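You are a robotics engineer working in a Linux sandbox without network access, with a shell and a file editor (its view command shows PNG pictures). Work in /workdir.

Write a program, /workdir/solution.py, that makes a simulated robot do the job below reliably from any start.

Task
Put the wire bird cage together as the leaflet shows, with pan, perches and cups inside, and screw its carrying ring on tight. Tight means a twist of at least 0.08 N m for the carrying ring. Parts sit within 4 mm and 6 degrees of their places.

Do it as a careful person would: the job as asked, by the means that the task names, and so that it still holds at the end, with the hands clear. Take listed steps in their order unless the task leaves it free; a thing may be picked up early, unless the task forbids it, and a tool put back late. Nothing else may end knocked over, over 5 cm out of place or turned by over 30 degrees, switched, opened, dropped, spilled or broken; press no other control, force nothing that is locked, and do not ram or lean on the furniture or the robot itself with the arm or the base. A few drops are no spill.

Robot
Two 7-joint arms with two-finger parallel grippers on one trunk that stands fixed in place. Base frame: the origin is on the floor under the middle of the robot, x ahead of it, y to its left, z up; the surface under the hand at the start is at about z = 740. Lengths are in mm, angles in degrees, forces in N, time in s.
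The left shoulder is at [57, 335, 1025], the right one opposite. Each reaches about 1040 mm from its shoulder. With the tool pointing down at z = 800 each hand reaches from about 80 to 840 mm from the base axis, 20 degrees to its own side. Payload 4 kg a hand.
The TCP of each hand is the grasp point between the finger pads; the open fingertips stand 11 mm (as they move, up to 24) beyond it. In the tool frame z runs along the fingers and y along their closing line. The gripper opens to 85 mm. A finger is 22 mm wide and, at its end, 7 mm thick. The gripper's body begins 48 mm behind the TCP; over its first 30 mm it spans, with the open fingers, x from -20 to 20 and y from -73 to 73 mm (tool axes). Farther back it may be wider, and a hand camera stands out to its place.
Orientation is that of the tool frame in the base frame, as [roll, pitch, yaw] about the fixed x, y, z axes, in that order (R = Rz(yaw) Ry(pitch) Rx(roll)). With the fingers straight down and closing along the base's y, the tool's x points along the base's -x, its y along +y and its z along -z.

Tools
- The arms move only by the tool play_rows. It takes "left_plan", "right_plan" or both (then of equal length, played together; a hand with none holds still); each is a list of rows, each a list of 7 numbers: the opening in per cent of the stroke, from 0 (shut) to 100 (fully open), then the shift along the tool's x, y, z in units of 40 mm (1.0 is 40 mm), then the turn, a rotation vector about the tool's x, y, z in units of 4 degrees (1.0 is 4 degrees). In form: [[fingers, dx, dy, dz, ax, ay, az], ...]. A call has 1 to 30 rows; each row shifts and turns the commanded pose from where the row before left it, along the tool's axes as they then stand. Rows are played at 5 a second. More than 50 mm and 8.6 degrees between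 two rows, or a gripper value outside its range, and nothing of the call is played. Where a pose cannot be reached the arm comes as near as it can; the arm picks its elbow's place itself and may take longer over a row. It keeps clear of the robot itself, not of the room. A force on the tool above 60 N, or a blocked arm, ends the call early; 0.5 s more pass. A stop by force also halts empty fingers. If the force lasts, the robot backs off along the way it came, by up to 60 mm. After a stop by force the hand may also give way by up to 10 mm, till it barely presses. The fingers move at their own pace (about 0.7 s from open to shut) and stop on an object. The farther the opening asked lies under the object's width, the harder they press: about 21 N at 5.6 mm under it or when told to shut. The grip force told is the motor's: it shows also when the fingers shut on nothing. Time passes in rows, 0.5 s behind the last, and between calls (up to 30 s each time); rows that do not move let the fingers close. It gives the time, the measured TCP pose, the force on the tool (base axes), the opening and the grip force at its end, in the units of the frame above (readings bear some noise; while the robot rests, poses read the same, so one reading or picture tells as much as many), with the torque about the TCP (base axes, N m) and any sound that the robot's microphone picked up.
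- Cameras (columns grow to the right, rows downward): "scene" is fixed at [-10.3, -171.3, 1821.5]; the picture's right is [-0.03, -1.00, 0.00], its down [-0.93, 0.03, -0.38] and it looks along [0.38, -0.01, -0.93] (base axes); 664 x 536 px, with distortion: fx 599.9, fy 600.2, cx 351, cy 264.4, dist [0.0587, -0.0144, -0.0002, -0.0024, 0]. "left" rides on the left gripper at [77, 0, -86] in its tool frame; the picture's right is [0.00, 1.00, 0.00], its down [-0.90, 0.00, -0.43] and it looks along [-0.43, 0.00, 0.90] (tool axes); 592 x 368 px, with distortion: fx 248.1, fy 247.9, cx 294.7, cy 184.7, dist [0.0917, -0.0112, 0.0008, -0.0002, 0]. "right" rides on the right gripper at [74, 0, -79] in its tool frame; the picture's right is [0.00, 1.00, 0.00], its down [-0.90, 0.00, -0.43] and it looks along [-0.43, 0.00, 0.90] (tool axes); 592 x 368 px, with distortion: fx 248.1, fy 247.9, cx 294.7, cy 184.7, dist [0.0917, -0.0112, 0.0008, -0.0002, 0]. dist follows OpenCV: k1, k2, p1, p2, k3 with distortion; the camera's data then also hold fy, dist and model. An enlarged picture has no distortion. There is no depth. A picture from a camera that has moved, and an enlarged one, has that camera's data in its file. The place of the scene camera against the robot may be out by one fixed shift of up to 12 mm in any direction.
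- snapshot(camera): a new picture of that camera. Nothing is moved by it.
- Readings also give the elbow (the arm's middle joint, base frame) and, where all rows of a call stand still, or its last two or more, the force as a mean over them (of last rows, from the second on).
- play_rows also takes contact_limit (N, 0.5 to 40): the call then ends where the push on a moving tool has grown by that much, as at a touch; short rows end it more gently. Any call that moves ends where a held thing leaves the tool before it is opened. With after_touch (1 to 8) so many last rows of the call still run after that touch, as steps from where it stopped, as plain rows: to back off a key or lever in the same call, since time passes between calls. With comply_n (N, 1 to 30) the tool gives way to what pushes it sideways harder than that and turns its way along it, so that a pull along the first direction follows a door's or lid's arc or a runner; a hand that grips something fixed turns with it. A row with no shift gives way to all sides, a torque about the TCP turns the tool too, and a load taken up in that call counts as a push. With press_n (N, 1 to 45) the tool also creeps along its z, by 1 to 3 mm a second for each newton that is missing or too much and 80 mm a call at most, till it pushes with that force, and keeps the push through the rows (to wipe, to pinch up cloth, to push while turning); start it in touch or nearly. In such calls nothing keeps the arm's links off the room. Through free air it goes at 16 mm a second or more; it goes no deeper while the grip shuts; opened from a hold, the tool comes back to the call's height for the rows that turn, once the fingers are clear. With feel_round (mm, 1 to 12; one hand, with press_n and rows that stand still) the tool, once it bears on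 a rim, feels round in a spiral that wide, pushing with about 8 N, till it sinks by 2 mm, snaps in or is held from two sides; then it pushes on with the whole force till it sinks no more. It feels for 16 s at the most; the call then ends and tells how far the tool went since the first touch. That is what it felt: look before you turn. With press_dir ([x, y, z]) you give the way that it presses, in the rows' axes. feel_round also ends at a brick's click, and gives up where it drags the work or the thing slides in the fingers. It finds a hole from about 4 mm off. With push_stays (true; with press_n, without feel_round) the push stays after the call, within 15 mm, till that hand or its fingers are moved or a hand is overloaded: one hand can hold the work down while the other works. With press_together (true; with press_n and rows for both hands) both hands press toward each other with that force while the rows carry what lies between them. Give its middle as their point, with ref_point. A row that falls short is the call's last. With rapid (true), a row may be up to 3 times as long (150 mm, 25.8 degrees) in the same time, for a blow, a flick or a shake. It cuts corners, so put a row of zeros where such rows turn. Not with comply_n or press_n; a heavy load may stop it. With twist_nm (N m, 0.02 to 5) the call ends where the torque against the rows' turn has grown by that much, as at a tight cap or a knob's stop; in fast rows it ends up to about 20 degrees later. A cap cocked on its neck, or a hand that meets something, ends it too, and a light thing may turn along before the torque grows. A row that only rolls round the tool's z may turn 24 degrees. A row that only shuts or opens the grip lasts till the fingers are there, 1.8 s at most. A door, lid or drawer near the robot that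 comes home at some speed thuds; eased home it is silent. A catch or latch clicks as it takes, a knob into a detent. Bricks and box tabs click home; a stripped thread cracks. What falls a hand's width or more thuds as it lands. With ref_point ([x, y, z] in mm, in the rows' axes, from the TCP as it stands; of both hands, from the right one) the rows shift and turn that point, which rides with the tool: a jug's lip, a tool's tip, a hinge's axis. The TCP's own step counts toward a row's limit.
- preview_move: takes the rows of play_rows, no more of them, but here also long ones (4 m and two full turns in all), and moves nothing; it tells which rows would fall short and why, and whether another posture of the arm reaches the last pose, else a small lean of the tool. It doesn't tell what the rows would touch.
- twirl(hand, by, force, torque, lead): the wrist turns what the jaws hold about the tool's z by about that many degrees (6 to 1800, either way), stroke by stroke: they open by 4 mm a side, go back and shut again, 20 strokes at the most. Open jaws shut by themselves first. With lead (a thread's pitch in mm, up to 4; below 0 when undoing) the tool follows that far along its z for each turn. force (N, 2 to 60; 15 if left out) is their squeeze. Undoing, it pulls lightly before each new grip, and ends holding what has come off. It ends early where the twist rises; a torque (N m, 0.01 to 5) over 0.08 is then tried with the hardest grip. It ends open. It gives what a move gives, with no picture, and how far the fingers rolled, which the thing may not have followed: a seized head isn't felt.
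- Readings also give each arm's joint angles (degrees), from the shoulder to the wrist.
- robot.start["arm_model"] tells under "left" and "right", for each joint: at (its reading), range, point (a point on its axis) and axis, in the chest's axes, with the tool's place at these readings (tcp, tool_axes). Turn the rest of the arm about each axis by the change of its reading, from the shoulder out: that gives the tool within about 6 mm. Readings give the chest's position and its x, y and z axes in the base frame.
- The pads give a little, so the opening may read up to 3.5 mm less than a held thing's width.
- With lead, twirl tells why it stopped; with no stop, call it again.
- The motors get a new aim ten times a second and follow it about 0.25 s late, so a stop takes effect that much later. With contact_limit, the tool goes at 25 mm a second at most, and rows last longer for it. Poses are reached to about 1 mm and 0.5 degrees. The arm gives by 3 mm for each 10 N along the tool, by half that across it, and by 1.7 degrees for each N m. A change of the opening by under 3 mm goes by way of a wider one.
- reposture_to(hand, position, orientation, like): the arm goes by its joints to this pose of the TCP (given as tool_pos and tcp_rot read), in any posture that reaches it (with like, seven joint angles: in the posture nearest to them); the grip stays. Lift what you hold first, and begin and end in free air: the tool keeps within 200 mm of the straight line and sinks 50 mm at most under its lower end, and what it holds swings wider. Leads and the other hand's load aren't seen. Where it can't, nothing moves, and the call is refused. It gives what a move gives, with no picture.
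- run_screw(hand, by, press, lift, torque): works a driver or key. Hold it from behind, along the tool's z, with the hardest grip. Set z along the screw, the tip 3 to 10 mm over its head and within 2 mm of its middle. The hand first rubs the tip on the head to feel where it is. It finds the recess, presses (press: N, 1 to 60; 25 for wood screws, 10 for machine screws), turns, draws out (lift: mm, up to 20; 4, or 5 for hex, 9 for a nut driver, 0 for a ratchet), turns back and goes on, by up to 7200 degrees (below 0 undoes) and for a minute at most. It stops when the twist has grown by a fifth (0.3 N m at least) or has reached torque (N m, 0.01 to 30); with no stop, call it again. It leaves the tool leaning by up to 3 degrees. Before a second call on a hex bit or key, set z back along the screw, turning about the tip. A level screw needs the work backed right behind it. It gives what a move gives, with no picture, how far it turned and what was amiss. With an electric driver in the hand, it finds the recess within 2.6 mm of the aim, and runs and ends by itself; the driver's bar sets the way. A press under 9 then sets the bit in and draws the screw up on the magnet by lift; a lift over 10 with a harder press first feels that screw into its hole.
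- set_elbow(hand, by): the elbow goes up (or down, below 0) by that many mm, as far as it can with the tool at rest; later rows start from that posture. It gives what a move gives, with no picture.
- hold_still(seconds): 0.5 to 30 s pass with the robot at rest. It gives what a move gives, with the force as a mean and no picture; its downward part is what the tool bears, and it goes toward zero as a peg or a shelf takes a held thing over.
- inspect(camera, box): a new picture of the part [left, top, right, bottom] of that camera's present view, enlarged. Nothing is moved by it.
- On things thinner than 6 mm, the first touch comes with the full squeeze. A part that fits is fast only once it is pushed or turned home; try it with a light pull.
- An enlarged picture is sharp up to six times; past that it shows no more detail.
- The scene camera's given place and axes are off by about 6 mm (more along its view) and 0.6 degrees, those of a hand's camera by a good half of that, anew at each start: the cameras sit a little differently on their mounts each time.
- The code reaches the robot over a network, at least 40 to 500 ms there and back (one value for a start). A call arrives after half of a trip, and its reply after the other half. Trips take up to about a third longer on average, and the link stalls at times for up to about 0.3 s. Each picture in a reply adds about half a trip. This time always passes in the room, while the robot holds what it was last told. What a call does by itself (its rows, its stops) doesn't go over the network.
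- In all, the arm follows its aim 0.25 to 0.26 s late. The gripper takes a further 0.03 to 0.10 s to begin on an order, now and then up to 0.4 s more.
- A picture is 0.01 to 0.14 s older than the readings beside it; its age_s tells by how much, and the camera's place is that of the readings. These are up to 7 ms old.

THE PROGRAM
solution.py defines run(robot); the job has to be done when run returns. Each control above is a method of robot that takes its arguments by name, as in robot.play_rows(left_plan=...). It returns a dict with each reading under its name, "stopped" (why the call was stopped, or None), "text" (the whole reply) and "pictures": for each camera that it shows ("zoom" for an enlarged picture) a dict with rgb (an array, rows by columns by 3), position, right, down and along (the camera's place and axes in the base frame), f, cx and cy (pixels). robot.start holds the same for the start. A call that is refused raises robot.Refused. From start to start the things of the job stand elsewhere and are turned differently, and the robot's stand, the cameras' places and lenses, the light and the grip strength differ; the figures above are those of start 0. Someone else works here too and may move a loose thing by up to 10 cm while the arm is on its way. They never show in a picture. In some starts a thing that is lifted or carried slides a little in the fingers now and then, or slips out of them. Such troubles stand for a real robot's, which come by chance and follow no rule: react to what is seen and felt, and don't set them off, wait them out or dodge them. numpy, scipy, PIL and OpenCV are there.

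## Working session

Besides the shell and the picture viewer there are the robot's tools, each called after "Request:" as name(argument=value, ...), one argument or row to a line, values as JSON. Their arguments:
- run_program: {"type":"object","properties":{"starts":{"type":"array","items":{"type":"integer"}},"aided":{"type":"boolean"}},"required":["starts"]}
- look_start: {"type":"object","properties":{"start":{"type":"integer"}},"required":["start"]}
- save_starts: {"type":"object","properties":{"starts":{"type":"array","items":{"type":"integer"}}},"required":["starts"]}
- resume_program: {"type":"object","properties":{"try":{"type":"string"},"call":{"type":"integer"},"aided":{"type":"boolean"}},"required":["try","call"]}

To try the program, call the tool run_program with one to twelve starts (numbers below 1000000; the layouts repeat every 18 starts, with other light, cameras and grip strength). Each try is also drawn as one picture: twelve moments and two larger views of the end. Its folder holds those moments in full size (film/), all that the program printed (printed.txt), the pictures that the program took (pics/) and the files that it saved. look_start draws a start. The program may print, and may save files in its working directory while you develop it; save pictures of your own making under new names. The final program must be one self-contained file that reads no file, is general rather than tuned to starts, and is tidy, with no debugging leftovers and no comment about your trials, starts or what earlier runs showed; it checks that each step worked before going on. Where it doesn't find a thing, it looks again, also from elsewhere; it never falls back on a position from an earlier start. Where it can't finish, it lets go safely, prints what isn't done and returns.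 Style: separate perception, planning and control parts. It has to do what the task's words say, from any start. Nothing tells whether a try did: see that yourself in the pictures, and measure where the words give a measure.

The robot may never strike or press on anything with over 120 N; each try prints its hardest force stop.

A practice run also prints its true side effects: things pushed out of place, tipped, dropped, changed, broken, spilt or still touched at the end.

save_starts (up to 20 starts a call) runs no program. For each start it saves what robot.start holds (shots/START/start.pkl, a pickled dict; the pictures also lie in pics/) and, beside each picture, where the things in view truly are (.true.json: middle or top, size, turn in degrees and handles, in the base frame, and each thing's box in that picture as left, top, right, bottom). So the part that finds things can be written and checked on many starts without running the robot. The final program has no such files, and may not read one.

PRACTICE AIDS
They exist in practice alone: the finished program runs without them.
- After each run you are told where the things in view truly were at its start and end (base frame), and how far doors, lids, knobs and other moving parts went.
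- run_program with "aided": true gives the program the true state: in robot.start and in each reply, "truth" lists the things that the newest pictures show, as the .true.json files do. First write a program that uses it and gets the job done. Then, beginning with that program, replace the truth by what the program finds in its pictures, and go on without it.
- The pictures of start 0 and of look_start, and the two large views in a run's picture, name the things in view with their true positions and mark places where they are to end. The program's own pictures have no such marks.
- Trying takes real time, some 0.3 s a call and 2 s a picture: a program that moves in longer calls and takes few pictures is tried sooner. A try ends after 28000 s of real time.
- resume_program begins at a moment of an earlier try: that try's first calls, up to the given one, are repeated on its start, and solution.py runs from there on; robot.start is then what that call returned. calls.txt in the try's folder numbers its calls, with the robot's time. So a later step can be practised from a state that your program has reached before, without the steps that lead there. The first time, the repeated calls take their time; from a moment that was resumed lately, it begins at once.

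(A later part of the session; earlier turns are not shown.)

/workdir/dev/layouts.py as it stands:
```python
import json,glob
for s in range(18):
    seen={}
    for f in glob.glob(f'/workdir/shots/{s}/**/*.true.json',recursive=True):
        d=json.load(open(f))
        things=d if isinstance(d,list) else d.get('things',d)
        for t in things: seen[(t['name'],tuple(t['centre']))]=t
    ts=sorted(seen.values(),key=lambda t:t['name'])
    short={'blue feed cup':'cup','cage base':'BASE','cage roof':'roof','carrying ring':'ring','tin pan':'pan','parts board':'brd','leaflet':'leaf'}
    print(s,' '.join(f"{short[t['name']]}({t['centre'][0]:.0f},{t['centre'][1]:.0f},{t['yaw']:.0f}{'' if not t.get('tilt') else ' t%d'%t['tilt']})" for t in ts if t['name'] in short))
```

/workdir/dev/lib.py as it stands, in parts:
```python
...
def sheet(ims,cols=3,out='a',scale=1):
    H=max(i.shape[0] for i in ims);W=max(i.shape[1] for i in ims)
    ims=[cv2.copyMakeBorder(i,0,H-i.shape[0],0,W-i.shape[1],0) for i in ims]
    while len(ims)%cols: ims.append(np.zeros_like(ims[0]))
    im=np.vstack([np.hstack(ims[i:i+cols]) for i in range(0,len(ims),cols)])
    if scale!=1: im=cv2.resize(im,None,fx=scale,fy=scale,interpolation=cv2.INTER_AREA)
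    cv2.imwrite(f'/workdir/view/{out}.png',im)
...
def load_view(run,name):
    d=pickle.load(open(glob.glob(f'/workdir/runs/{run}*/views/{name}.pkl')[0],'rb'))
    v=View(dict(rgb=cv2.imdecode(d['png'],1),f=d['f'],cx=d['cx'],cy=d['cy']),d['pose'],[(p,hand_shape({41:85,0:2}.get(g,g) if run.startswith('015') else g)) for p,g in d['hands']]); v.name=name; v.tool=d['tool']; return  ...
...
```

```bash
cd /workdir; cat src/g_cell.py src/h_job.py
```

```text
# ----------------------------------------------------------------------------
# Control: both arms among the things on the table
# ----------------------------------------------------------------------------

GOOD_FIT, FAIR_FIT = 0.6, 0.5     # the lesser one will do where there is little leeway


class Lost(Trouble):
    """A thing is not where it was last seen."""

    def __init__(self, thing):
        super().__init__(f"the {thing.name} is not where it was")
        thing.pose = None


@dataclass(eq=False)
class Thing:
    """`pose` is None while the thing is held or lost; `seat` is its frame in the base's once it is fitted."""
    name: str
    shape: Shape
    pose: np.ndarray = None
    seat: np.ndarray = None


def resting(pose, aside, height, tilt, yaw):
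    """The leeway of a thing that rests at about that pose."""
    return leeway((aside, aside, height, tilt, tilt, yaw), frame(pose[:3, :3].T))


class Cell:
    """The arms and what is known of the things around them."""

    def __init__(self, robot):
        self.arms = left, right = Arm(robot, "left"), Arm(robot, "right")
        left.other, right.other = right, left
        self.table = 740.0
        self.base = Thing("base", BASE)
        self.things = [self.base]

    def obstacles(self, but=None):
        return [(thing.pose, thing.shape) for thing in self.things if thing is not but and thing.pose is not None]

    def set_base(self, pose):
        self.base.pose = pose
        for thing in self.things:
            if thing.seat is not None:
                thing.pose = pose @ thing.seat

    def mover(self, arm, more=(), but=None, opening=None):
        return Mover(arm.reach, arm.skin(opening), self.obstacles(but) + list(more), self.table)

    def way(self, arm, goal, opening=None):
        mover = self.mover(arm, arm.other.obstacles(), opening=opening)
        return mover.way(arm.pose, goal, arm.elbow - arm.reach.shoulder, arm.joints[6])

    def travel(self, arm, goal, opening=None):
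        """Takes a hand to a pose by a free way, sending the other one aside if need be."""
        crowded = Mover(arm.reach, arm.skin(), arm.other.obstacles(), 0).room(goal) < 20
        legs = None if crowded else self.way(arm, goal, opening)
        if legs is None:
            self.park(arm.other)
            legs = self.way(arm, goal, opening)
        if legs is None:
            raise Trouble(f"there is no free way for the {arm.side} hand")
        arm.follow(legs, opening)

    def park(self, arm):
        """Moves a hand up and out to its own side."""
        side = np.sign(arm.reach.shoulder[1])
        for ahead, out in ((400, 470), (330, 600), (480, 380)):
            spot = level(ahead, side * out, self.table + 350, heading(arm.pose[:3, 1]) - 90) @ DOWN
            legs = self.way(arm, spot)
            if legs is not None:
                return arm.follow(legs)
        raise Trouble(f"the {arm.side} hand cannot make room")

    def face(self, arm, target, distances, elevations, liking=lambda outward: 0, other_at=(), spots=()):
        """Takes a hand to where its camera sees `target` and the `spots`.

        `liking` prices the direction from the target to the camera; `other_at` are poses that the other hand has to stay free to take.
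        """
        options = []
        for distance, elevation, bearing in itertools.product(distances, elevations, range(0, 360, 12)):
            pose = gaze(arm.mount, target, bearing, elevation, distance)
            cost = (arm.reach.effort(pose) + liking(-(pose @ arm.mount)[:3, 2])
                    + 0.0005 * apart(arm.pose, pose)[0] + 0.003 * abs(arm.reach.roll(pose) - arm.joints[6])
                    + 0.02 * abs(elevation - elevations[0]) + 0.003 * abs(distance - distances[0]))
            if np.isfinite(cost):
                options.append((cost, pose))
        mover = self.mover(arm, [solid for pose in other_at for solid in arm.other.obstacles(pose)], opening=FULL_GAP)
        screens, points = arm.other.obstacles()[:3] if other_at else [], np.array([target, *spots])

        def serves(pose):
            eye = (pose @ arm.mount)[:3, 3]
            hidden = (shape.hides(carry(inverse(at), points), carry(inverse(at), eye)).any() for at, shape in screens)
            return mover.room(pose) > 35 and not any(hidden)

        tried = []
        for _, pose in sorted(options, key=lambda option: option[0]):
            if len(tried) < 8 and all(apart(pose, other)[0] > 100 for other in tried) and serves(pose):
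                if not other_at:
                    return self.travel(arm, pose, FULL_GAP)
                legs = self.way(arm, pose, FULL_GAP)
                if legs is not None:
                    return arm.follow(legs, FULL_GAP)
                tried.append(pose)
        raise Trouble(f"the {arm.side} hand has no place to look from")

    def refine(self, arm, thing, play):
        """Takes a close look at a thing and corrects its pose."""
        view = arm.look(carry(thing.pose, thing.shape.corners), 14)
        fit = locate([view], thing.shape, thing.pose, play, self.obstacles(thing))
        if fit.quality < GOOD_FIT:
            raise Lost(thing)
        thing.pose = fit.pose

    def find_base(self, views, more=()):
        """Corrects the base's pose from views that show it."""
        for spread, enough in (((1.5, 1, 0.2, 0.6), FAIR_FIT), ((5, 1.5, 0.3, 2.5), GOOD_FIT)):
            fit = locate(views, BASE, self.base.pose, resting(self.base.pose, *spread),
                         [*self.obstacles(self.base), *more])
            if fit.quality >= enough:
                return self.set_base(fit.pose)
        raise Lost(self.base)

    def find_load(self, arm, views, play):
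        """Corrects how a part lies in the hand from views that show it."""
        for scale in (1, 3):
            fit = locate(views, arm.load, arm.pose @ arm.grip, play * scale, self.obstacles())
            if fit.quality >= GOOD_FIT:
                arm.grip = inverse(arm.pose) @ fit.pose
                return
        raise Trouble(f"the part in the {arm.side} hand cannot be made out")


# ----------------------------------------------------------------------------
# The job
# ----------------------------------------------------------------------------

STANDOFF, POISE = 60.0, 26.0


@dataclass
class Plan:
    """Which arm takes a part, in which stance and with which grip, to which seat."""
    cost: float
    recipe: Recipe
    part: Thing
    arm: Arm = None
    stance: np.ndarray = None
    grip: np.ndarray = None
    seat: np.ndarray = None


class Job:
    """Picks the parts up and sets them into the cage."""

    def __init__(self, cell):
        self.cell = cell

    def free_places(self, recipe):
        taken = [thing.seat for thing in self.cell.things if thing.seat is not None]
        return [place for place in recipe.places if all(apart(seat, place[0])[0] > 10 for seat in taken)]

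    def hover(self, recipe, seat):
        """The height over a seat at which a part is clear of the cage."""
        return max(POST_TOP - (carry(seat, recipe.shape.corners)[:, 2].min()), recipe.entry) + 22

    def seat_effort(self, arm, recipe, seat, grip):
        pose = self.cell.base.pose @ seat @ grip
        return max(arm.reach.effort(shift(z=height) @ pose) for height in (0, self.hover(recipe, seat)))

    def standoff(self, arm, recipe, pose):
        """Where a hand takes its last look at a part before it goes down to `pose`."""
        return min((shift(z=STANDOFF) @ pose @ shift(y=side * recipe.aside) for side in (-1, 1)), key=arm.reach.strain)

    def pick_effort(self, arm, recipe, part, pose):
        standoff = self.standoff(arm, recipe, pose)
        effort = max(arm.reach.effort(pose), arm.reach.strain(standoff))
        if not np.isfinite(effort):
            return np.inf
        mover = self.cell.mover(arm, but=part, opening=recipe.opening)
        room, above = min(mover.room(shift(z=height) @ pose) for height in (0, POISE)), mover.room(standoff)
        return effort + 3 * np.exp(-room / 4) + 2 * np.exp(-above / 12) if min(room, above) > 0.5 else np.inf

    def plans(self, recipe, part):
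        """The easiest plan for each free place of a part."""
        places = self.free_places(recipe)
        best = [Plan(np.inf, recipe, part) for _ in places]
        for arm, (grip, price) in itertools.product(self.cell.arms, recipe.grips):
            ends = [(self.seat_effort(arm, recipe, seat, grip), k, seat, arm.reach.roll(self.cell.base.pose @ seat @ grip))
                    for k, place in enumerate(places) for seat in place]
            ends = [end for end in ends if np.isfinite(end[0])]
            for stance in recipe.stances if ends else ():
                pick = part.pose @ stance @ grip
                start, roll = price + self.pick_effort(arm, recipe, part, pick), arm.reach.roll(pick)
                for effort, k, seat, last_roll in ends:
                    cost = start + effort + abs(roll - last_roll) / 500
                    if cost < best[k].cost:
                        best[k] = Plan(cost, recipe, part, arm, stance, grip, seat)
        return best

    def choose(self, tasks):
        """The easiest plan for one of a step's (recipe, part) pairs that leaves the other part an easy one."""
        plans = {(i, k): plan for i, task in enumerate(tasks) for k, plan in enumerate(self.plans(*task))}

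        def total(key):
            rest = (min(plan.cost, 20) for (i, k), plan in plans.items() if i != key[0] and k != key[1])
            return 1.1 * plans[key].cost + min(rest, default=0)

        plan = plans[min(plans, key=total)]
        if not np.isfinite(plan.cost):
            raise Trouble(f"no hand can take the {plan.part.name} to its place")
        return plan

    def pick(self, arm, recipe, part, grip):
        cell = self.cell
        cell.travel(arm, self.standoff(arm, recipe, part.pose @ grip), recipe.opening)
        cell.refine(arm, part, resting(part.pose, 3, 2, 1, 2))
        goal = part.pose @ grip
        arm.aim = arm.pose
        arm.play(stride(arm.pose, shift(z=POISE) @ goal, step=25), recipe.opening, comply_n=STIFF)
        arm.nudge(shift(z=POISE) @ goal, [(0, 0, 15)], 1.5)
        if arm.feel(goal[:3, 3] - arm.pose[:3, 3], 4):
            raise Trouble(f"the fingers met something on the way to the {part.name}")
        arm.fingers(0)
        if abs(arm.gap - recipe.width) > max(1.5, 0.15 * recipe.width):
            raise Trouble(f"the fingers did not close on the {part.name}")
        arm.load, arm.grip = part.shape, inverse(arm.pose) @ part.pose
        part.pose = None
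        arm.slide(Z * 45)

    def measure(self, arm, recipe):
        """Looks how the held part and the base lie."""
        cell, held = self.cell, arm.pose @ arm.grip
        part_points, base_points = carry(held, recipe.shape.corners), carry(cell.base.pose, BASE.corners)
        if recipe.watched:
            part_view = base_view = arm.other.look(np.vstack([part_points, base_points]))
        else:
            part_view, base_view = arm.look(part_points), arm.look(base_points)
        cell.find_load(arm, [part_view], leeway(recipe.slack, inverse(arm.grip)))
        cell.find_base([base_view], [(arm.pose @ arm.grip, recipe.shape)])

    def triangulate(self, arm, recipe, seat):
        """Measures the part against the base in close views from two sides."""
        cell, watcher = self.cell, arm.other
        held, entry = arm.pose @ arm.grip, cell.base.pose @ seat @ shift(z=recipe.entry)

        def close_views():
            return [watcher.look([carry(held, spot), carry(entry, spot)], 25) for spot in recipe.spots]

        views = close_views()
        self.post_watcher(arm, recipe, seat, unlike=-(watcher.pose @ watcher.mount)[:3, 2])
        views += close_views()
        cell.find_load(arm, views, leeway((2, 2, 2, 0.6, 0.6, 0.6)))
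        cell.find_base(views, [(arm.pose @ arm.grip, recipe.shape)])

    def line_up(self, arm, recipe, seat, height, tolerance):
        goal = shift(z=height) @ self.cell.base.pose @ seat @ inverse(arm.grip)
        arm.nudge(goal, carry(arm.grip, recipe.spots), tolerance)

    def height_over(self, arm, seat):
        return (arm.pose @ arm.grip)[2, 3] - (self.cell.base.pose @ seat)[2, 3]

    def post_watcher(self, arm, recipe, seat, unlike=None):
        """Brings the other hand to where it sees the part enter, if it can from well beside the direction `unlike`."""
        place = self.cell.base.pose @ seat
        facing, entry = heading(place[:3, 0]), place @ shift(z=recipe.entry + 5)

        def liking(outward):
            sameness = 0 if unlike is None else max(32 - angle_between(outward, unlike), 0) / 5
            return (abs(wrapped(heading(outward) - facing, 180)) / 45 - 1.2) ** 2 + sameness

        elevations = (22, 28, 35) if recipe.shape is ROOF else (35, 42, 28, 20)
        self.cell.face(arm.other, entry[:3, 3], (350, 320, 390, 430), elevations, liking,
                       [arm.pose, place @ inverse(arm.grip)], carry(entry, recipe.spots))

    def lower(self, arm, recipe, seat):
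        """Takes a lined-up part down to its seat. Returns whether it got there."""
        down = -Z
        inside = max(recipe.entry - 12, 1) if recipe.entry > 100 else 1
        touched = arm.feel(down * (self.height_over(arm, seat) - inside), 3)
        if touched and recipe.watched and self.height_over(arm, seat) > recipe.entry - 4:
            say("felt at", to_twist(inverse(self.cell.base.pose @ seat) @ arm.pose @ arm.grip))
            arm.press(4, [arm.aim] * 3, feel_round=3)
        if recipe.entry > 100:
            if self.height_over(arm, seat) > recipe.entry - 5:
                return False
            arm.slide(down * (self.height_over(arm, seat) - 22))
            arm.feel(down * (self.height_over(arm, seat) - 2), 6)
        arm.press(4, [arm.aim] * 6)
        say("landed", to_twist(inverse(self.cell.base.pose @ seat) @ arm.pose @ arm.grip), arm.force)
        return self.height_over(arm, seat) < 2.5

    def set_in(self, arm, recipe, part, seat):
        cell, hover = self.cell, self.hover(recipe, seat)
        cell.travel(arm, shift(z=hover) @ cell.base.pose @ seat @ inverse(arm.grip))
        if recipe.watched:
            self.post_watcher(arm, recipe, seat)
        height = recipe.entry + 7 if recipe.watched else hover - 12
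        for attempt in range(4):
            self.measure(arm, recipe)
            if recipe.watched:
                self.line_up(arm, recipe, seat, hover - 15, 1.2 if recipe.shape is PAN else 2)
                if recipe.shape is PAN and arm.feel(Z * (height - self.height_over(arm, seat)), 3):
                    say("pan met something")
                self.triangulate(arm, recipe, seat)
            self.line_up(arm, recipe, seat, height, recipe.play)
            if self.lower(arm, recipe, seat):
                break
            say("stuck", to_twist(inverse(cell.base.pose @ seat) @ arm.pose @ arm.grip))
            arm.slide(Z * (height - self.height_over(arm, seat)))
        else:
            raise Trouble(f"the {part.name} does not go in")
        arm.fingers(recipe.width + (6 if recipe.shape is CUP else 20))
        arm.load, part.seat = None, seat
        cell.set_base(cell.base.pose)
        arm.slide(Z * max(cell.base.pose[2, 3] + POST_TOP + (60 if recipe.watched else 100) - arm.pose[2, 3], 45))

    def check(self, arm, recipe, part):
        cell = self.cell
        if recipe.watched:
            arm = arm.other
        views = [arm.look(np.vstack([carry(part.pose, part.shape.corners), carry(cell.base.pose, BASE.corners)]))]
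        cell.find_base(views)
        if not recipe.watched:
            views.append(arm.look(carry(part.pose, part.shape.corners)))
        fit = locate(views, part.shape, part.pose, resting(part.pose, 1.5, 2, 1, 1), cell.obstacles(part))
        say("check", part.name, round(fit.quality, 2), to_twist(inverse(part.pose) @ fit.pose))

    def fit(self, plan):
        arm, recipe, part = plan.arm, plan.recipe, plan.part
        part.pose = part.pose @ plan.stance
        self.pick(arm, recipe, part, plan.grip)
        self.set_in(arm, recipe, part, plan.seat)
        self.check(arm, recipe, part)

    def find_roof(self, arm, roof, more=()):
        """Corrects the cage's pose from the view of its roof."""
        views = [arm.look(carry(roof.pose, ROOF.corners)), *more]
        held = [] if arm.load is None else [(arm.pose @ arm.grip, arm.load)]
        fit = locate(views, ROOF, roof.pose, resting(roof.pose, 2, 1.5, 0.3, 0.7), held)
        if fit.quality < GOOD_FIT:
            raise Lost(self.cell.base)
        self.cell.set_base(fit.pose @ inverse(roof.seat))

    def screw_on(self, ring, roof):
        cell, recipe = self.cell, RING_RECIPE
        plan = self.choose([(recipe, ring)])
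        arm, grip, ring.pose = plan.arm, plan.grip, ring.pose @ plan.stance
        self.pick(arm, recipe, ring, grip)
        seat = min(recipe.places[0], key=lambda seat: max(
            abs(arm.reach.roll(cell.base.pose @ seat @ turn(Z, -angle) @ grip)) for angle in (0, 60, 120, 180)))
        cell.travel(arm, shift(z=30) @ cell.base.pose @ seat @ inverse(arm.grip))
        view = arm.look(carry(arm.pose @ arm.grip, RING.corners), 25)
        cell.find_load(arm, [view], leeway(recipe.slack, inverse(arm.grip)))
        self.find_roof(arm, roof, [view])
        self.line_up(arm, recipe, seat, 15, recipe.play)
        arm.feel(-Z * 14, 3)
        arm.press(5, [arm.aim] * 4)

        def turned(angles):
            return [arm.aim @ arm.grip @ turn(Z, -angle) @ inverse(arm.grip) for angle in angles]

        for stroke in range(20):
            stopped = arm.press(5, turned(range(15, 181, 15)), twist_nm=0.15)
            say("stroke", stroke, round(self.height_over(arm, seat), 2), arm.force, arm.moment, arm.gap, (stopped or "")[:60])
            if stopped:
                break
            arm.fingers(50)
            arm.play(turned(range(-20, -181, -20)))
            arm.fingers(0)
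        for _ in range(6):
            if arm.moment[2] > 0.2:
                break
            arm.press(5, turned((1, 2, 2, 2)))
            say("more", round(self.height_over(arm, seat), 2), heading(arm.pose[:3, 0]), arm.force, arm.moment)
        arm.fingers(40)
        arm.load = None
        arm.slide(Z * 70)
```

```bash
cd /workdir; cat dev/build.sh dev/hooks.py dev/xcommon.py dev/x3.py dev/x6.py dev/lib.py dev/draw.py
```

```text
#!/bin/bash
# no args: the final program; with args: + dev hooks + given files
cd /workdir
if [ $# -eq 0 ]; then cat src/[a-z]_*.py > solution.py
else cat src/[a-z]_*.py dev/draw.py dev/hooks.py "$@" > solution.py; fi
python3 -c "
import ast;ast.parse(open('solution.py').read())" && python3 -m pyflakes solution.py 2>/dev/null; wc -l solution.py
# ---- development hooks (never part of the final program)
import os, pickle, time
np.set_printoptions(precision=2, suppress=True, linewidth=200)
_log = open("log.txt", "w", buffering=1)
_count = {"view": 0, "fit": 0, "call": 0}
SHAPE_NAMES = {id(v): k for k, v in list(globals().items()) if isinstance(v, Shape)}
def log(*a): print(*a, file=_log)
def say(*a): print(*a); log("##", *a)
class Spy:
    def __init__(s, robot):
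        s.robot, s.start, s.Refused, s.last = robot, robot.start, robot.Refused, robot.start
        s.truth = {}
        s.note(robot.start)
    def note(s, r):
        if r.get("truth"): s.seen = r["truth"]
    def __getattr__(s, name):
        def call(**k):
            _count["call"] += 1
            try: r = getattr(s.robot, name)(**k)
            except s.Refused as e:
                log(_count["call"], name, "REFUSED", e); raise
            s.note(r)
            if "right_tool_pos" in r: s.last = r
            sides = [h for h in ("left", "right") if f"{h}_plan" in k or k.get("hand") == h]
            short = {a: (len(b) if a.endswith("_plan") else b) for a, b in k.items()}
            extra = ""
            for h in sides:
                if f"{h}_tool_pos" in r:
                    extra += f" {h[0]} {r[h+'_tool_pos']} {r[h+'_tcp_rot']} F{r[h+'_wrist_force']} M{r[h+'_moment']} gap {r[h+'_finger_gap']} J{[round(j) for j in r[h+'_joint angles']]}"
            notes = [l for l in r["text"].split("\n") if l.strip() and not l.startswith(("time_s", "left_", "right_", "chest"))] if name not in ("inspect", "snapshot") else []
            log(_count["call"], r.get("time_s", ""), name, short, extra, "STOP " + str(r["stopped"]) if r.get("stopped") else "", " | ".join(notes)[:400])
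            return r
        return call
_look, _locate = Arm.look, locate
def _spy_look(self, *a, **k):
    v = _look(self, *a, **k)
    v.name = f"v{_count['view']:03d}_c{_count['call']}{self.side[0]}"; _count["view"] += 1
    v.tool = self.pose
    return v
Arm.look = _spy_look
def dump_view(v):
    os.makedirs("views", exist_ok=True)
    name = getattr(v, "name", "x")
    if not os.path.exists(f"views/{name}.pkl"):
        hands = [(p, [g for g in range(90) if hand_shape(g) is sh][0]) for p, sh in v.screens]
        pickle.dump(dict(png=cv2.imencode(".png", v.rgb)[1], f=v.focal, cx=v.centre[0] + .5, cy=v.centre[1] + .5, pose=v.pose, hands=hands, tool=getattr(v, "tool", None)), open(f"views/{name}.pkl", "wb"))
    return name
def locate(views, shape, guess, play, others=()):
    fit = _locate(views, shape, guess, play, others)
    n = _count["fit"]; _count["fit"] += 1
    what = SHAPE_NAMES.get(id(shape), "?")
    os.makedirs("fits", exist_ok=True)
    log(f"  fit {n} {what} q={fit.quality:.2f} n={sum(map(len, fit.traces))} {pstr(fit.pose)} moved {to_twist(inverse(guess) @ fit.pose)} {[getattr(v,'name','') for v in views]}")
    ims = [overlay(v, [(shape, fit.pose)], text=f"{n} {what} q{fit.quality:.2f} {getattr(v,'name','')}") for v in views]
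    H = max(i.shape[0] for i in ims)
    cv2.imwrite(f"fits/{n:03d}_{what}.jpg", np.hstack([cv2.copyMakeBorder(i, 0, H - i.shape[0], 0, 0, 0) for i in ims]), [cv2.IMWRITE_JPEG_QUALITY, 88])
    pickle.dump(dict(views=[dump_view(v) for v in views], shape=what, guess=guess, play=play, pose=fit.pose, q=fit.quality, others=[(p, SHAPE_NAMES.get(id(sh))) for p, sh in others]), open(f"fits/{n:03d}.pkl", "wb"))
    return fit
import base64, io
SHAPES = {"cage base": BASE, "tin pan": PAN, "cage roof": ROOF, "long cage wall": LONG_WALL, "ringed cage wall": RINGED_WALL,
          "cage door wall": DOOR_WALL, "wooden perch": PERCH, "blue feed cup": CUP, "carrying ring": RING}
_steps = [box((-210, 210), (-96 + 38 * i, 96), (0, 53 * (i + 1))) for i in range(5)]
TRUE_LEAFLET = Shape(boxes=_steps, bulk=_steps)
SHAPE_NAMES[id(TRUE_LEAFLET)] = "TRUE_LEAFLET"
def from_truth(truth):
    out = []
    for t in truth:
        n = t["name"]; c = t["centre"]
        if n == "parts board":
            if t["size"][2] > 20: out.append(Thing("rack", RACK, level(c[0], c[1], 740, t["yaw"])))
            continue
        if n == "leaflet": out.append(Thing(n, TRUE_LEAFLET, level(c[0], c[1], 740, t["yaw"]))); continue
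        sh = SHAPES[n]; R = level(*c, t["yaw"])
        if "wall" in n: R = R @ turn(X, -t["tilt"])
        if n == "wooden perch": R = R @ turn(X, 90)
        out.append(Thing(n, sh, R @ shift(*-sh.middle)))
    return out
def seed(cell, truth):
    for t in from_truth(truth):
        if t.shape is BASE: cell.base.pose = t.pose
        else: cell.things.append(t)
def get(cell, shape): return [t for t in cell.things if t.shape is shape]
def checkpoint(cell):
    """Saves the whole state; dev/resume.py embeds it."""
    named = {id(v): k for k, v in globals().items() if isinstance(v, (Shape, type))}
    class P(pickle.Pickler):
        def persistent_id(s, o): return "robot" if isinstance(o, Spy) else named.get(id(o)) if isinstance(o, Shape) else None
    def plain(o): return {k: v for k, v in vars(o).items() if k not in ("robot", "other", "reach", "lens", "held")}
    state = dict(cell={k: v for k, v in vars(cell).items() if k not in ("arms", "things") and not isinstance(v, Thing)},
                 named={k: cell.things.index(v) for k, v in vars(cell).items() if isinstance(v, Thing)},
                 things=[vars(t) for t in cell.things],
                 arms=[(plain(a), vars(a.reach), {k: (np.zeros(v.shape[:2] + (0,)) if k == "rgb" else v) for k, v in a.lens.items()},
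                        cell.things.index(a.held) if getattr(a, "held", None) else None) for a in cell.arms])
    with open(f"state_{_count['call']}.pkl", "wb") as f: P(f).dump(state)
    log("CHECKPOINT", _count["call"])
def restore(robot):
    class U(pickle.Unpickler):
        def persistent_load(s, k): return globals()[k]
    st = U(io.BytesIO(base64.b64decode(STATE))).load()
    _count["call"] = STATE_CALL
    cell = Cell.__new__(Cell); vars(cell).update(st["cell"])
    cell.things = []
    for d in st["things"]:
        t = Thing.__new__(Thing); vars(t).update(d); cell.things.append(t)
    for k, i in st["named"].items(): setattr(cell, k, cell.things[i])
    arms = []
    for d, r, lens, held in st["arms"]:
        a = Arm.__new__(Arm); vars(a).update(d); a.robot = robot; a.lens = lens; a.reach = Reach.__new__(Reach); vars(a.reach).update(r)
        a.held = None if held is None else cell.things[held]; arms.append(a)
    arms[0].other, arms[1].other = arms[1], arms[0]; cell.arms = tuple(arms)
    return cell
STATE = None
def run(robot):
    robot = Spy(robot)
    cell = Cell(robot); seed(cell, robot.start["truth"]); say("cal", [a.calibrate() for a in cell.arms])
    job = Job(cell)
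    for recipes in ([PAN_RECIPE], [LONG_RECIPE], [DOOR_RECIPE, RINGED_RECIPE], [PERCH_RECIPE], "cup", [ROOF_RECIPE]):
        if recipes == "cup": recipes = [cup_recipe(get(cell, RINGED_WALL)[0].seat)]
        while tasks := [(rec, t) for rec in recipes for t in get(cell, rec.shape) if t.seat is None and t.pose is not None]:
            try:
                plan = job.choose(tasks)
                job.fit(plan); say("done", plan.part.name, _count["call"], robot.last["time_s"])
            except Trouble as e:
                say("TROUBLE", e)
                if any(a.load is not None for a in cell.arms) or cell.base.pose is None: return
                if plan.part.seat is None: plan.part.pose = None
    job.screw_on(get(cell, RING)[0], get(cell, ROOF)[0]); say("end", robot.last["time_s"])
def run(robot):
    robot = Spy(robot); cell = Cell(robot); say("cal", [bool(a.calibrate()) for a in cell.arms])
    left, right = cell.arms
    pickle.dump([a.mount for a in cell.arms], open("mounts.pkl", "wb"))
    for k, (arm, x, y, pitch) in enumerate([(left, 420, 280, 0), (left, 490, 280, 33), (right, 420, -140, 0), (right, 490, -140, 33), (right, 490, -560, 33), (right, 420, -560, 0)]):
        cell.travel(arm, shift(x, y, cell.table + 350) @ turn(Y, -pitch) @ turn(Z, 180) @ DOWN, FULL_GAP)
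        for j, b in enumerate([[0, 0, 592, 368], [0, 0, 355, 221], [237, 0, 592, 221]]):
            picture = arm.call("inspect", camera=arm.side, box=b)["pictures"]["zoom"]
            v = View(picture, arm.pose @ arm.mount, [(a.pose, hand_shape(round(a.gap))) for a in cell.arms]); v.name = f"s{k}_{j}"; v.tool = arm.pose
            dump_view(v)
import sys,pickle,glob,time,os,json
for f in sorted(glob.glob('/workdir/src/[a-z]_*.py')): exec(compile(open(f).read(),f,'exec'))
exec(open('/workdir/dev/draw.py').read())
def sheet(ims,cols=3,out='a',scale=1):
    H=max(i.shape[0] for i in ims);W=max(i.shape[1] for i in ims)
    ims=[cv2.copyMakeBorder(i,0,H-i.shape[0],0,W-i.shape[1],0) for i in ims]
    while len(ims)%cols: ims.append(np.zeros_like(ims[0]))
    im=np.vstack([np.hstack(ims[i:i+cols]) for i in range(0,len(ims),cols)])
    if scale!=1: im=cv2.resize(im,None,fx=scale,fy=scale,interpolation=cv2.INTER_AREA)
    cv2.imwrite(f'/workdir/view/{out}.png',im)
NOM=frame(Rotation.from_rotvec([-19.98,-20.0,88.37],degrees=True).as_matrix(),[76.8,0,-86.1])
def oldv(run,pats,cam,mount=NOM):
    out=[]
    for p in pats:
        for f in sorted(glob.glob(f'/workdir/runs/{run}/{p}*.pkl')):
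            d=pickle.load(open(f,'rb')); p_,R=d['tool'][cam]; T=frame(R,p_)
            v=View(d,T@mount,[(T,hand_shape(85))]); v.name=os.path.basename(f)[:-4]; v.tool=T; out.append(v)
    return out
def load_view(run,name):
    d=pickle.load(open(glob.glob(f'/workdir/runs/{run}*/views/{name}.pkl')[0],'rb'))
    v=View(dict(rgb=cv2.imdecode(d['png'],1),f=d['f'],cx=d['cx'],cy=d['cy']),d['pose'],[(p,hand_shape({41:85,0:2}.get(g,g) if run.startswith('015') else g)) for p,g in d['hands']]); v.name=name; v.tool=d['tool']; return v
def load_fit(run,n):
    d=pickle.load(open(glob.glob(f'/workdir/runs/{run}*/fits/{n:03d}.pkl')[0],'rb'))
    d['views']=[load_view(run,v) for v in d['views']]; d['name']=d['shape']; d['shape']=globals()[d['shape']]
    d['others']=[(p,globals()[k]) for p,k in d['others'] if k in globals()]; return d
def fk_points(start,side,J):
    m=start['arm_model'][side]; T=frame(np.array(start['chest axes']).T,start['chest position']); pts=[]
    for a,j,p,ax in zip(m['at'],J,m['point'],m['axis']):
        pts.append(carry(T,p)); T=T@shift(*p)@turn(unit(ax),j-a)@shift(*-np.array(p))
    return pts+[carry(T,m['tcp'])]
np.set_printoptions(precision=2,suppress=True,linewidth=170)
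def overlay(v,items,sc=1,text=None):
    im=cv2.resize(np.ascontiguousarray(v.rgb[:,:,::-1]),None,fx=sc,fy=sc,interpolation=cv2.INTER_CUBIC)
    for shape,pose in items:
        t=Trace(v,shape,pose)
        for s in (-1,1):
            for u in (t.pixels+s*t.half_width[:,None]*t.across+.5)*sc-.5:
                if 0<=u[0]<im.shape[1]-2 and 0<=u[1]<im.shape[0]-2:
                    a,b=int(u[1]+.5),int(u[0]+.5); im[a:a+1+(sc>1.4),b:b+1+(sc>1.4)]=(0,255,0)
    cv2.putText(im,text or getattr(v,'name',''),(4,14),0,.45,(0,255,255),1)
    return im
def pstr(T): return f'{T[:3,3]} yaw {heading(T[:3,0]):.2f} lean {lean(T):.2f}'
```

```bash
cd /workdir; cat dev/mock.py dev/t3.py dev/lg.sh dev/all3.sh; python3 dev/layouts.py
```

```text
# ideal robot for testing the planning alone
from lib import *
import copy
SHAPE_NAMES={}; _count={'call':0}
VERB=False
def log(*a):
    if VERB: print(*a)
say=log
class Spy: pass
exec(open('/workdir/dev/xcommon.py').read())
def truth(s):
    seen={}
    for c in ['scene','right','left']:
        for t in json.load(open(f'/workdir/shots/{s}/pics/000_{c}.true.json'))['things']: seen[(t['name'],tuple(t['centre']))]=t
    return list(seen.values())
class Mock:
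    class Refused(Exception): pass
    def __init__(s,n):
        s.start=pickle.load(open(f'/workdir/shots/{n}/start.pkl','rb')); s.d={k:v for k,v in s.start.items() if k.startswith(('left','right'))}
        s.T={h:frame(Rotation.from_euler('xyz',s.d[h+'_tcp_rot'],degrees=True).as_matrix(),s.d[h+'_tool_pos']) for h in('left','right')}
        ch=frame(np.array(s.start['chest axes']).T,s.start['chest position']); s.R={h:Reach(s.start['arm_model'][h],ch) for h in s.T}
        s.width=0; s.t=0; s.calls=0; s.worst=0
    def play_rows(s,left_plan=None,right_plan=None,**k):
        h='left' if left_plan else 'right'; rows=left_plan or right_plan; s.calls+=1
        for r in rows:
            s.T[h]=s.T[h]@from_twist(np.array(r[1:])*[40,40,40,4,4,4]); s.t+=.2
            assert np.linalg.norm(r[1:4])*40<=50 and np.linalg.norm(r[4:])*4<=(8.6 if abs(r[4])+abs(r[5])>1e-6 else 24),r
        s.t+=.6
        if 'press_n' in k: s.T[h]=shift(z=-1)@s.T[h]
        s.d[h+'_tool_pos']=s.T[h][:3,3]; s.d[h+'_tcp_rot']=Rotation.from_matrix(s.T[h][:3,:3]).as_euler('xyz',degrees=True)
        s.d[h+'_elbow']=s.R[h].joints(s.T[h])[0];  s.d[h+"_joint angles"]=[0]*6+[s.R[h].roll(s.T[h])]; s.d[h+'_finger_gap']=rows[-1][0]*.85 if rows[-1][0]>0 else s.width
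        return dict(s.d,stopped=None,text='')
    def inspect(s,camera,box):
        s.t+=.3; s.calls+=1
        return dict(pictures={'zoom':dict(rgb=np.zeros((368,592,3),np.uint8),f=248,cx=296,cy=184)})
def locate(views,shape,guess,play,others=()): return Fit(guess,1.0)
import mock; from mock import *
G=vars(mock); import lib; lib.locate=locate; lib.say=lib.log=log
for n in map(int,sys.argv[1:]) if len(sys.argv)>1 else range(18):
    t0=time.time(); r=Mock(n); cell=Cell(r); seed(cell,truth(n)); job=Job(cell); out=[]
    for t in cell.things:
        if t.shape is CUP and lean(t.pose)>10: t.pose=level(*t.pose[:2,3],740,0)
    for recipes in ([PAN_RECIPE], [LONG_RECIPE], [DOOR_RECIPE, RINGED_RECIPE], [PERCH_RECIPE], "cup", [ROOF_RECIPE]):
        if recipes == "cup": recipes = [cup_recipe(get(cell, RINGED_WALL)[0].seat)]
        while tasks := [(rec, t) for rec in recipes for t in get(cell, rec.shape) if t.seat is None]:
            recipe, part = tasks[0]
            try:
                p=job.choose(tasks); recipe, part = p.recipe, p.part; r.width=recipe.width; tag=f'{p.arm.side[0]}{180-lean(p.grip) if recipe.watched else 0:.0f}/{p.cost:.1f}'
                job.fit(p); out.append(part.name.split()[-2][:4]+':'+tag)
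            except Trouble as e:
                out.append(f'[{part.name}: {e}]'); part.seat=job.free_places(recipe)[0][0]; cell.set_base(cell.base.pose)
                for a in cell.arms: a.load=None
    print(n,' '.join(out),f't={r.t:.0f} calls={r.calls} cpu={time.time()-t0:.0f}',flush=True)
#!/bin/bash
# dev/lg.sh RUN [from] [to] : condensed log
f=$(ls /workdir/runs/$1*/log.txt)
grep -v " inspect " $f | sed -E 's/ +(left|right) joints allow a turn[^|]*//; s/play_rows //; s/_plan//; s/, .comply_n.: 30.0/,S/; s/contact_limit/cl/; s/\[.v[0-9]+_(c[0-9]+[lr]).*/\1/' | tr -d "'" | sed -n "${2:-1},${3:-\$}p" | cut -c1-${W:-210}
cd /workdir/dev; S=${1:-t3.py}
export OMP_NUM_THREADS=1 OPENBLAS_NUM_THREADS=1
(timeout 560 python3 $S 0 1 2 3 4 5 6 7 8 > /tmp/a.txt 2>&1 &  timeout 560 python3 $S 9 10 11 12 13 14 15 16 17 > /tmp/b.txt 2>&1; wait); cat /tmp/a.txt /tmp/b.txt
0 cup(301,-643,-180 t66) cup(285,-187,-51) BASE(468,-182,-94) roof(534,-520,-175) leaf(738,-155,-87) brd(431,126,-98) brd(425,-470,-90) pan(327,-435,-90)
1 cup(342,-618,-104) cup(365,-529,-165) BASE(532,-153,-174) roof(550,-395,-90) ring(651,-609,167) leaf(795,-148,-89) brd(467,186,-95) brd(475,-420,-90) pan(377,-385,-90)
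2 cup(292,-159,20) cup(391,-616,124) BASE(449,-84,-91) roof(575,-454,76 t3) ring(306,-546,23) leaf(764,-27,-90) brd(445,257,-88) pan(342,-364,-85)
3 cup(298,-640,13) cup(380,-673,34) BASE(395,-168,-164) roof(567,-619,61 t3) ring(226,-453,-89) leaf(754,-180,-95) brd(430,139,-89) brd(447,-509,-93) pan(351,-469,-93)
4 cup(289,-601,91 t65) cup(601,-697,-79) BASE(543,-194,-175) roof(632,-503,169) ring(388,-723,158) leaf(817,-132,-91) brd(472,102,-99) brd(475,-470,-90) pan(330,-371,91)
5 cup(518,-616,-161) cup(699,-592,70) BASE(579,-27,179) roof(592,-376,-86) ring(545,-548,-105) leaf(823,-43,-87) brd(520,241,-87) brd(519,-406,-86) pan(419,-378,-86)
6 cup(528,-719,165) cup(339,-567,-153) BASE(349,-173,-105) roof(500,-445,-90) ring(374,-673,14) leaf(774,-126,-78) brd(418,123,-91) brd(425,-470,-90) pan(327,-435,-90)
7 cup(380,-574,-91) cup(442,-687,127) BASE(380,-169,-163) roof(524,-440,-90) ring(436,-647,28 t79) leaf(769,-205,-89) brd(439,129,-95) pan(351,-429,-90)
8 cup(245,-566,-23 t66) cup(387,-648,55 t66) BASE(463,-165,169) roof(518,-460,-93) ring(436,-706,39) leaf(770,-184,-95) brd(423,125,-82) brd(442,-481,-93) pan(346,-440,-93)
9 cup(282,-580,-123 t64) cup(348,-680,152) BASE(540,-184,83) roof(552,-459,-91) ring(535,-624,-177) brd(487,117,-95) brd(476,-483,-91) pan(379,-446,-91)
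10 cup(535,-667,1) cup(296,-601,61) BASE(383,-172,101) roof(500,-445,-90) ring(348,-691,-48) leaf(762,-196,-100) brd(431,142,-86) brd(425,-470,-90) pan(327,-435,-90)
11 cup(659,-605,-141) cup(446,-642,-160) BASE(481,-165,32) roof(612,-457,-84) ring(384,-700,-171 t106) brd(527,131,-90) pan(439,-465,-84)
12 cup(372,-513,-8) cup(603,-657,-29) BASE(404,-102,-170) roof(564,-368,-94) ring(503,-654,-136) leaf(824,-85,-98) brd(469,179,-93) brd(488,-387,-94) pan(392,-346,-94)
13 cup(417,-637,153 t65) cup(656,-675,-173) BASE(376,-190,-179) roof(488,-447,-94) ring(293,-521,76) leaf(759,-191,-91) brd(443,118,-92) brd(411,-467,-94) pan(294,-394,86)
14 cup(314,-699,-143) cup(570,-735,10) BASE(369,-164,-23) roof(496,-436,-87) ring(559,-637,-159) leaf(757,-166,-87) brd(433,121,-91) brd(422,-465,-87) pan(322,-435,-87)
15 cup(326,-619,80) cup(292,-112,82) BASE(443,-68,-84) roof(570,-447,153 t4) ring(504,-612,-123) leaf(728,-42,-96) brd(424,238,-91) brd(425,-370,-90) pan(298,-383,-80)
16 cup(264,-584,-107 t64) cup(316,-656,84) BASE(461,-170,-90) roof(519,-426,-89) ring(494,-698,-4) leaf(745,-138,-88) brd(429,133,-95) brd(445,-453,-89) pan(328,-378,-177)
17 cup(623,-664,-63) cup(404,-249,29) BASE(568,-165,-88) roof(600,-445,-90) ring(432,-649,-37) leaf(873,-120,-87) brd(518,123,-88) brd(525,-470,-90) pan(427,-435,-90)
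```

```bash
cd /workdir/dev; cat > v1.py <<'PYEOF'
from lib import *
run=sys.argv[1]
ims=[np.ascontiguousarray(load_view(run,f's{k}_0').rgb[:,:,::-1]) for k in (1,3,4,0,2,5)]
print([i.shape for i in ims], load_view(run,'s0_0').focal, load_view(run,'s0_1').focal, load_view(run,'s0_1').rgb.shape)
sheet(ims,3,'a',0.88)
PYEOF
python3 v1.py 023_start18; ls ../runs | tail -22; ls ../runs/023_start18
```

```text
[(373, 592, 3), (373, 592, 3), (373, 592, 3), (373, 592, 3), (373, 592, 3), (373, 592, 3)] 262.3 435.2 (373, 592, 3)
018_start12
019_start1
020_start1
021_start3
022_start20
023_start18
023_start19
023_start21
023_start22
023_start23
023_start24
023_start25
023_start26
023_start27
024_start28
024_start29
024_start30
024_start31
024_start32
024_start33
024_start34
024_start35
calls.txt
film
film.png
fits
log.txt
mounts.pkl
pics
printed.txt
solution.py
views
```

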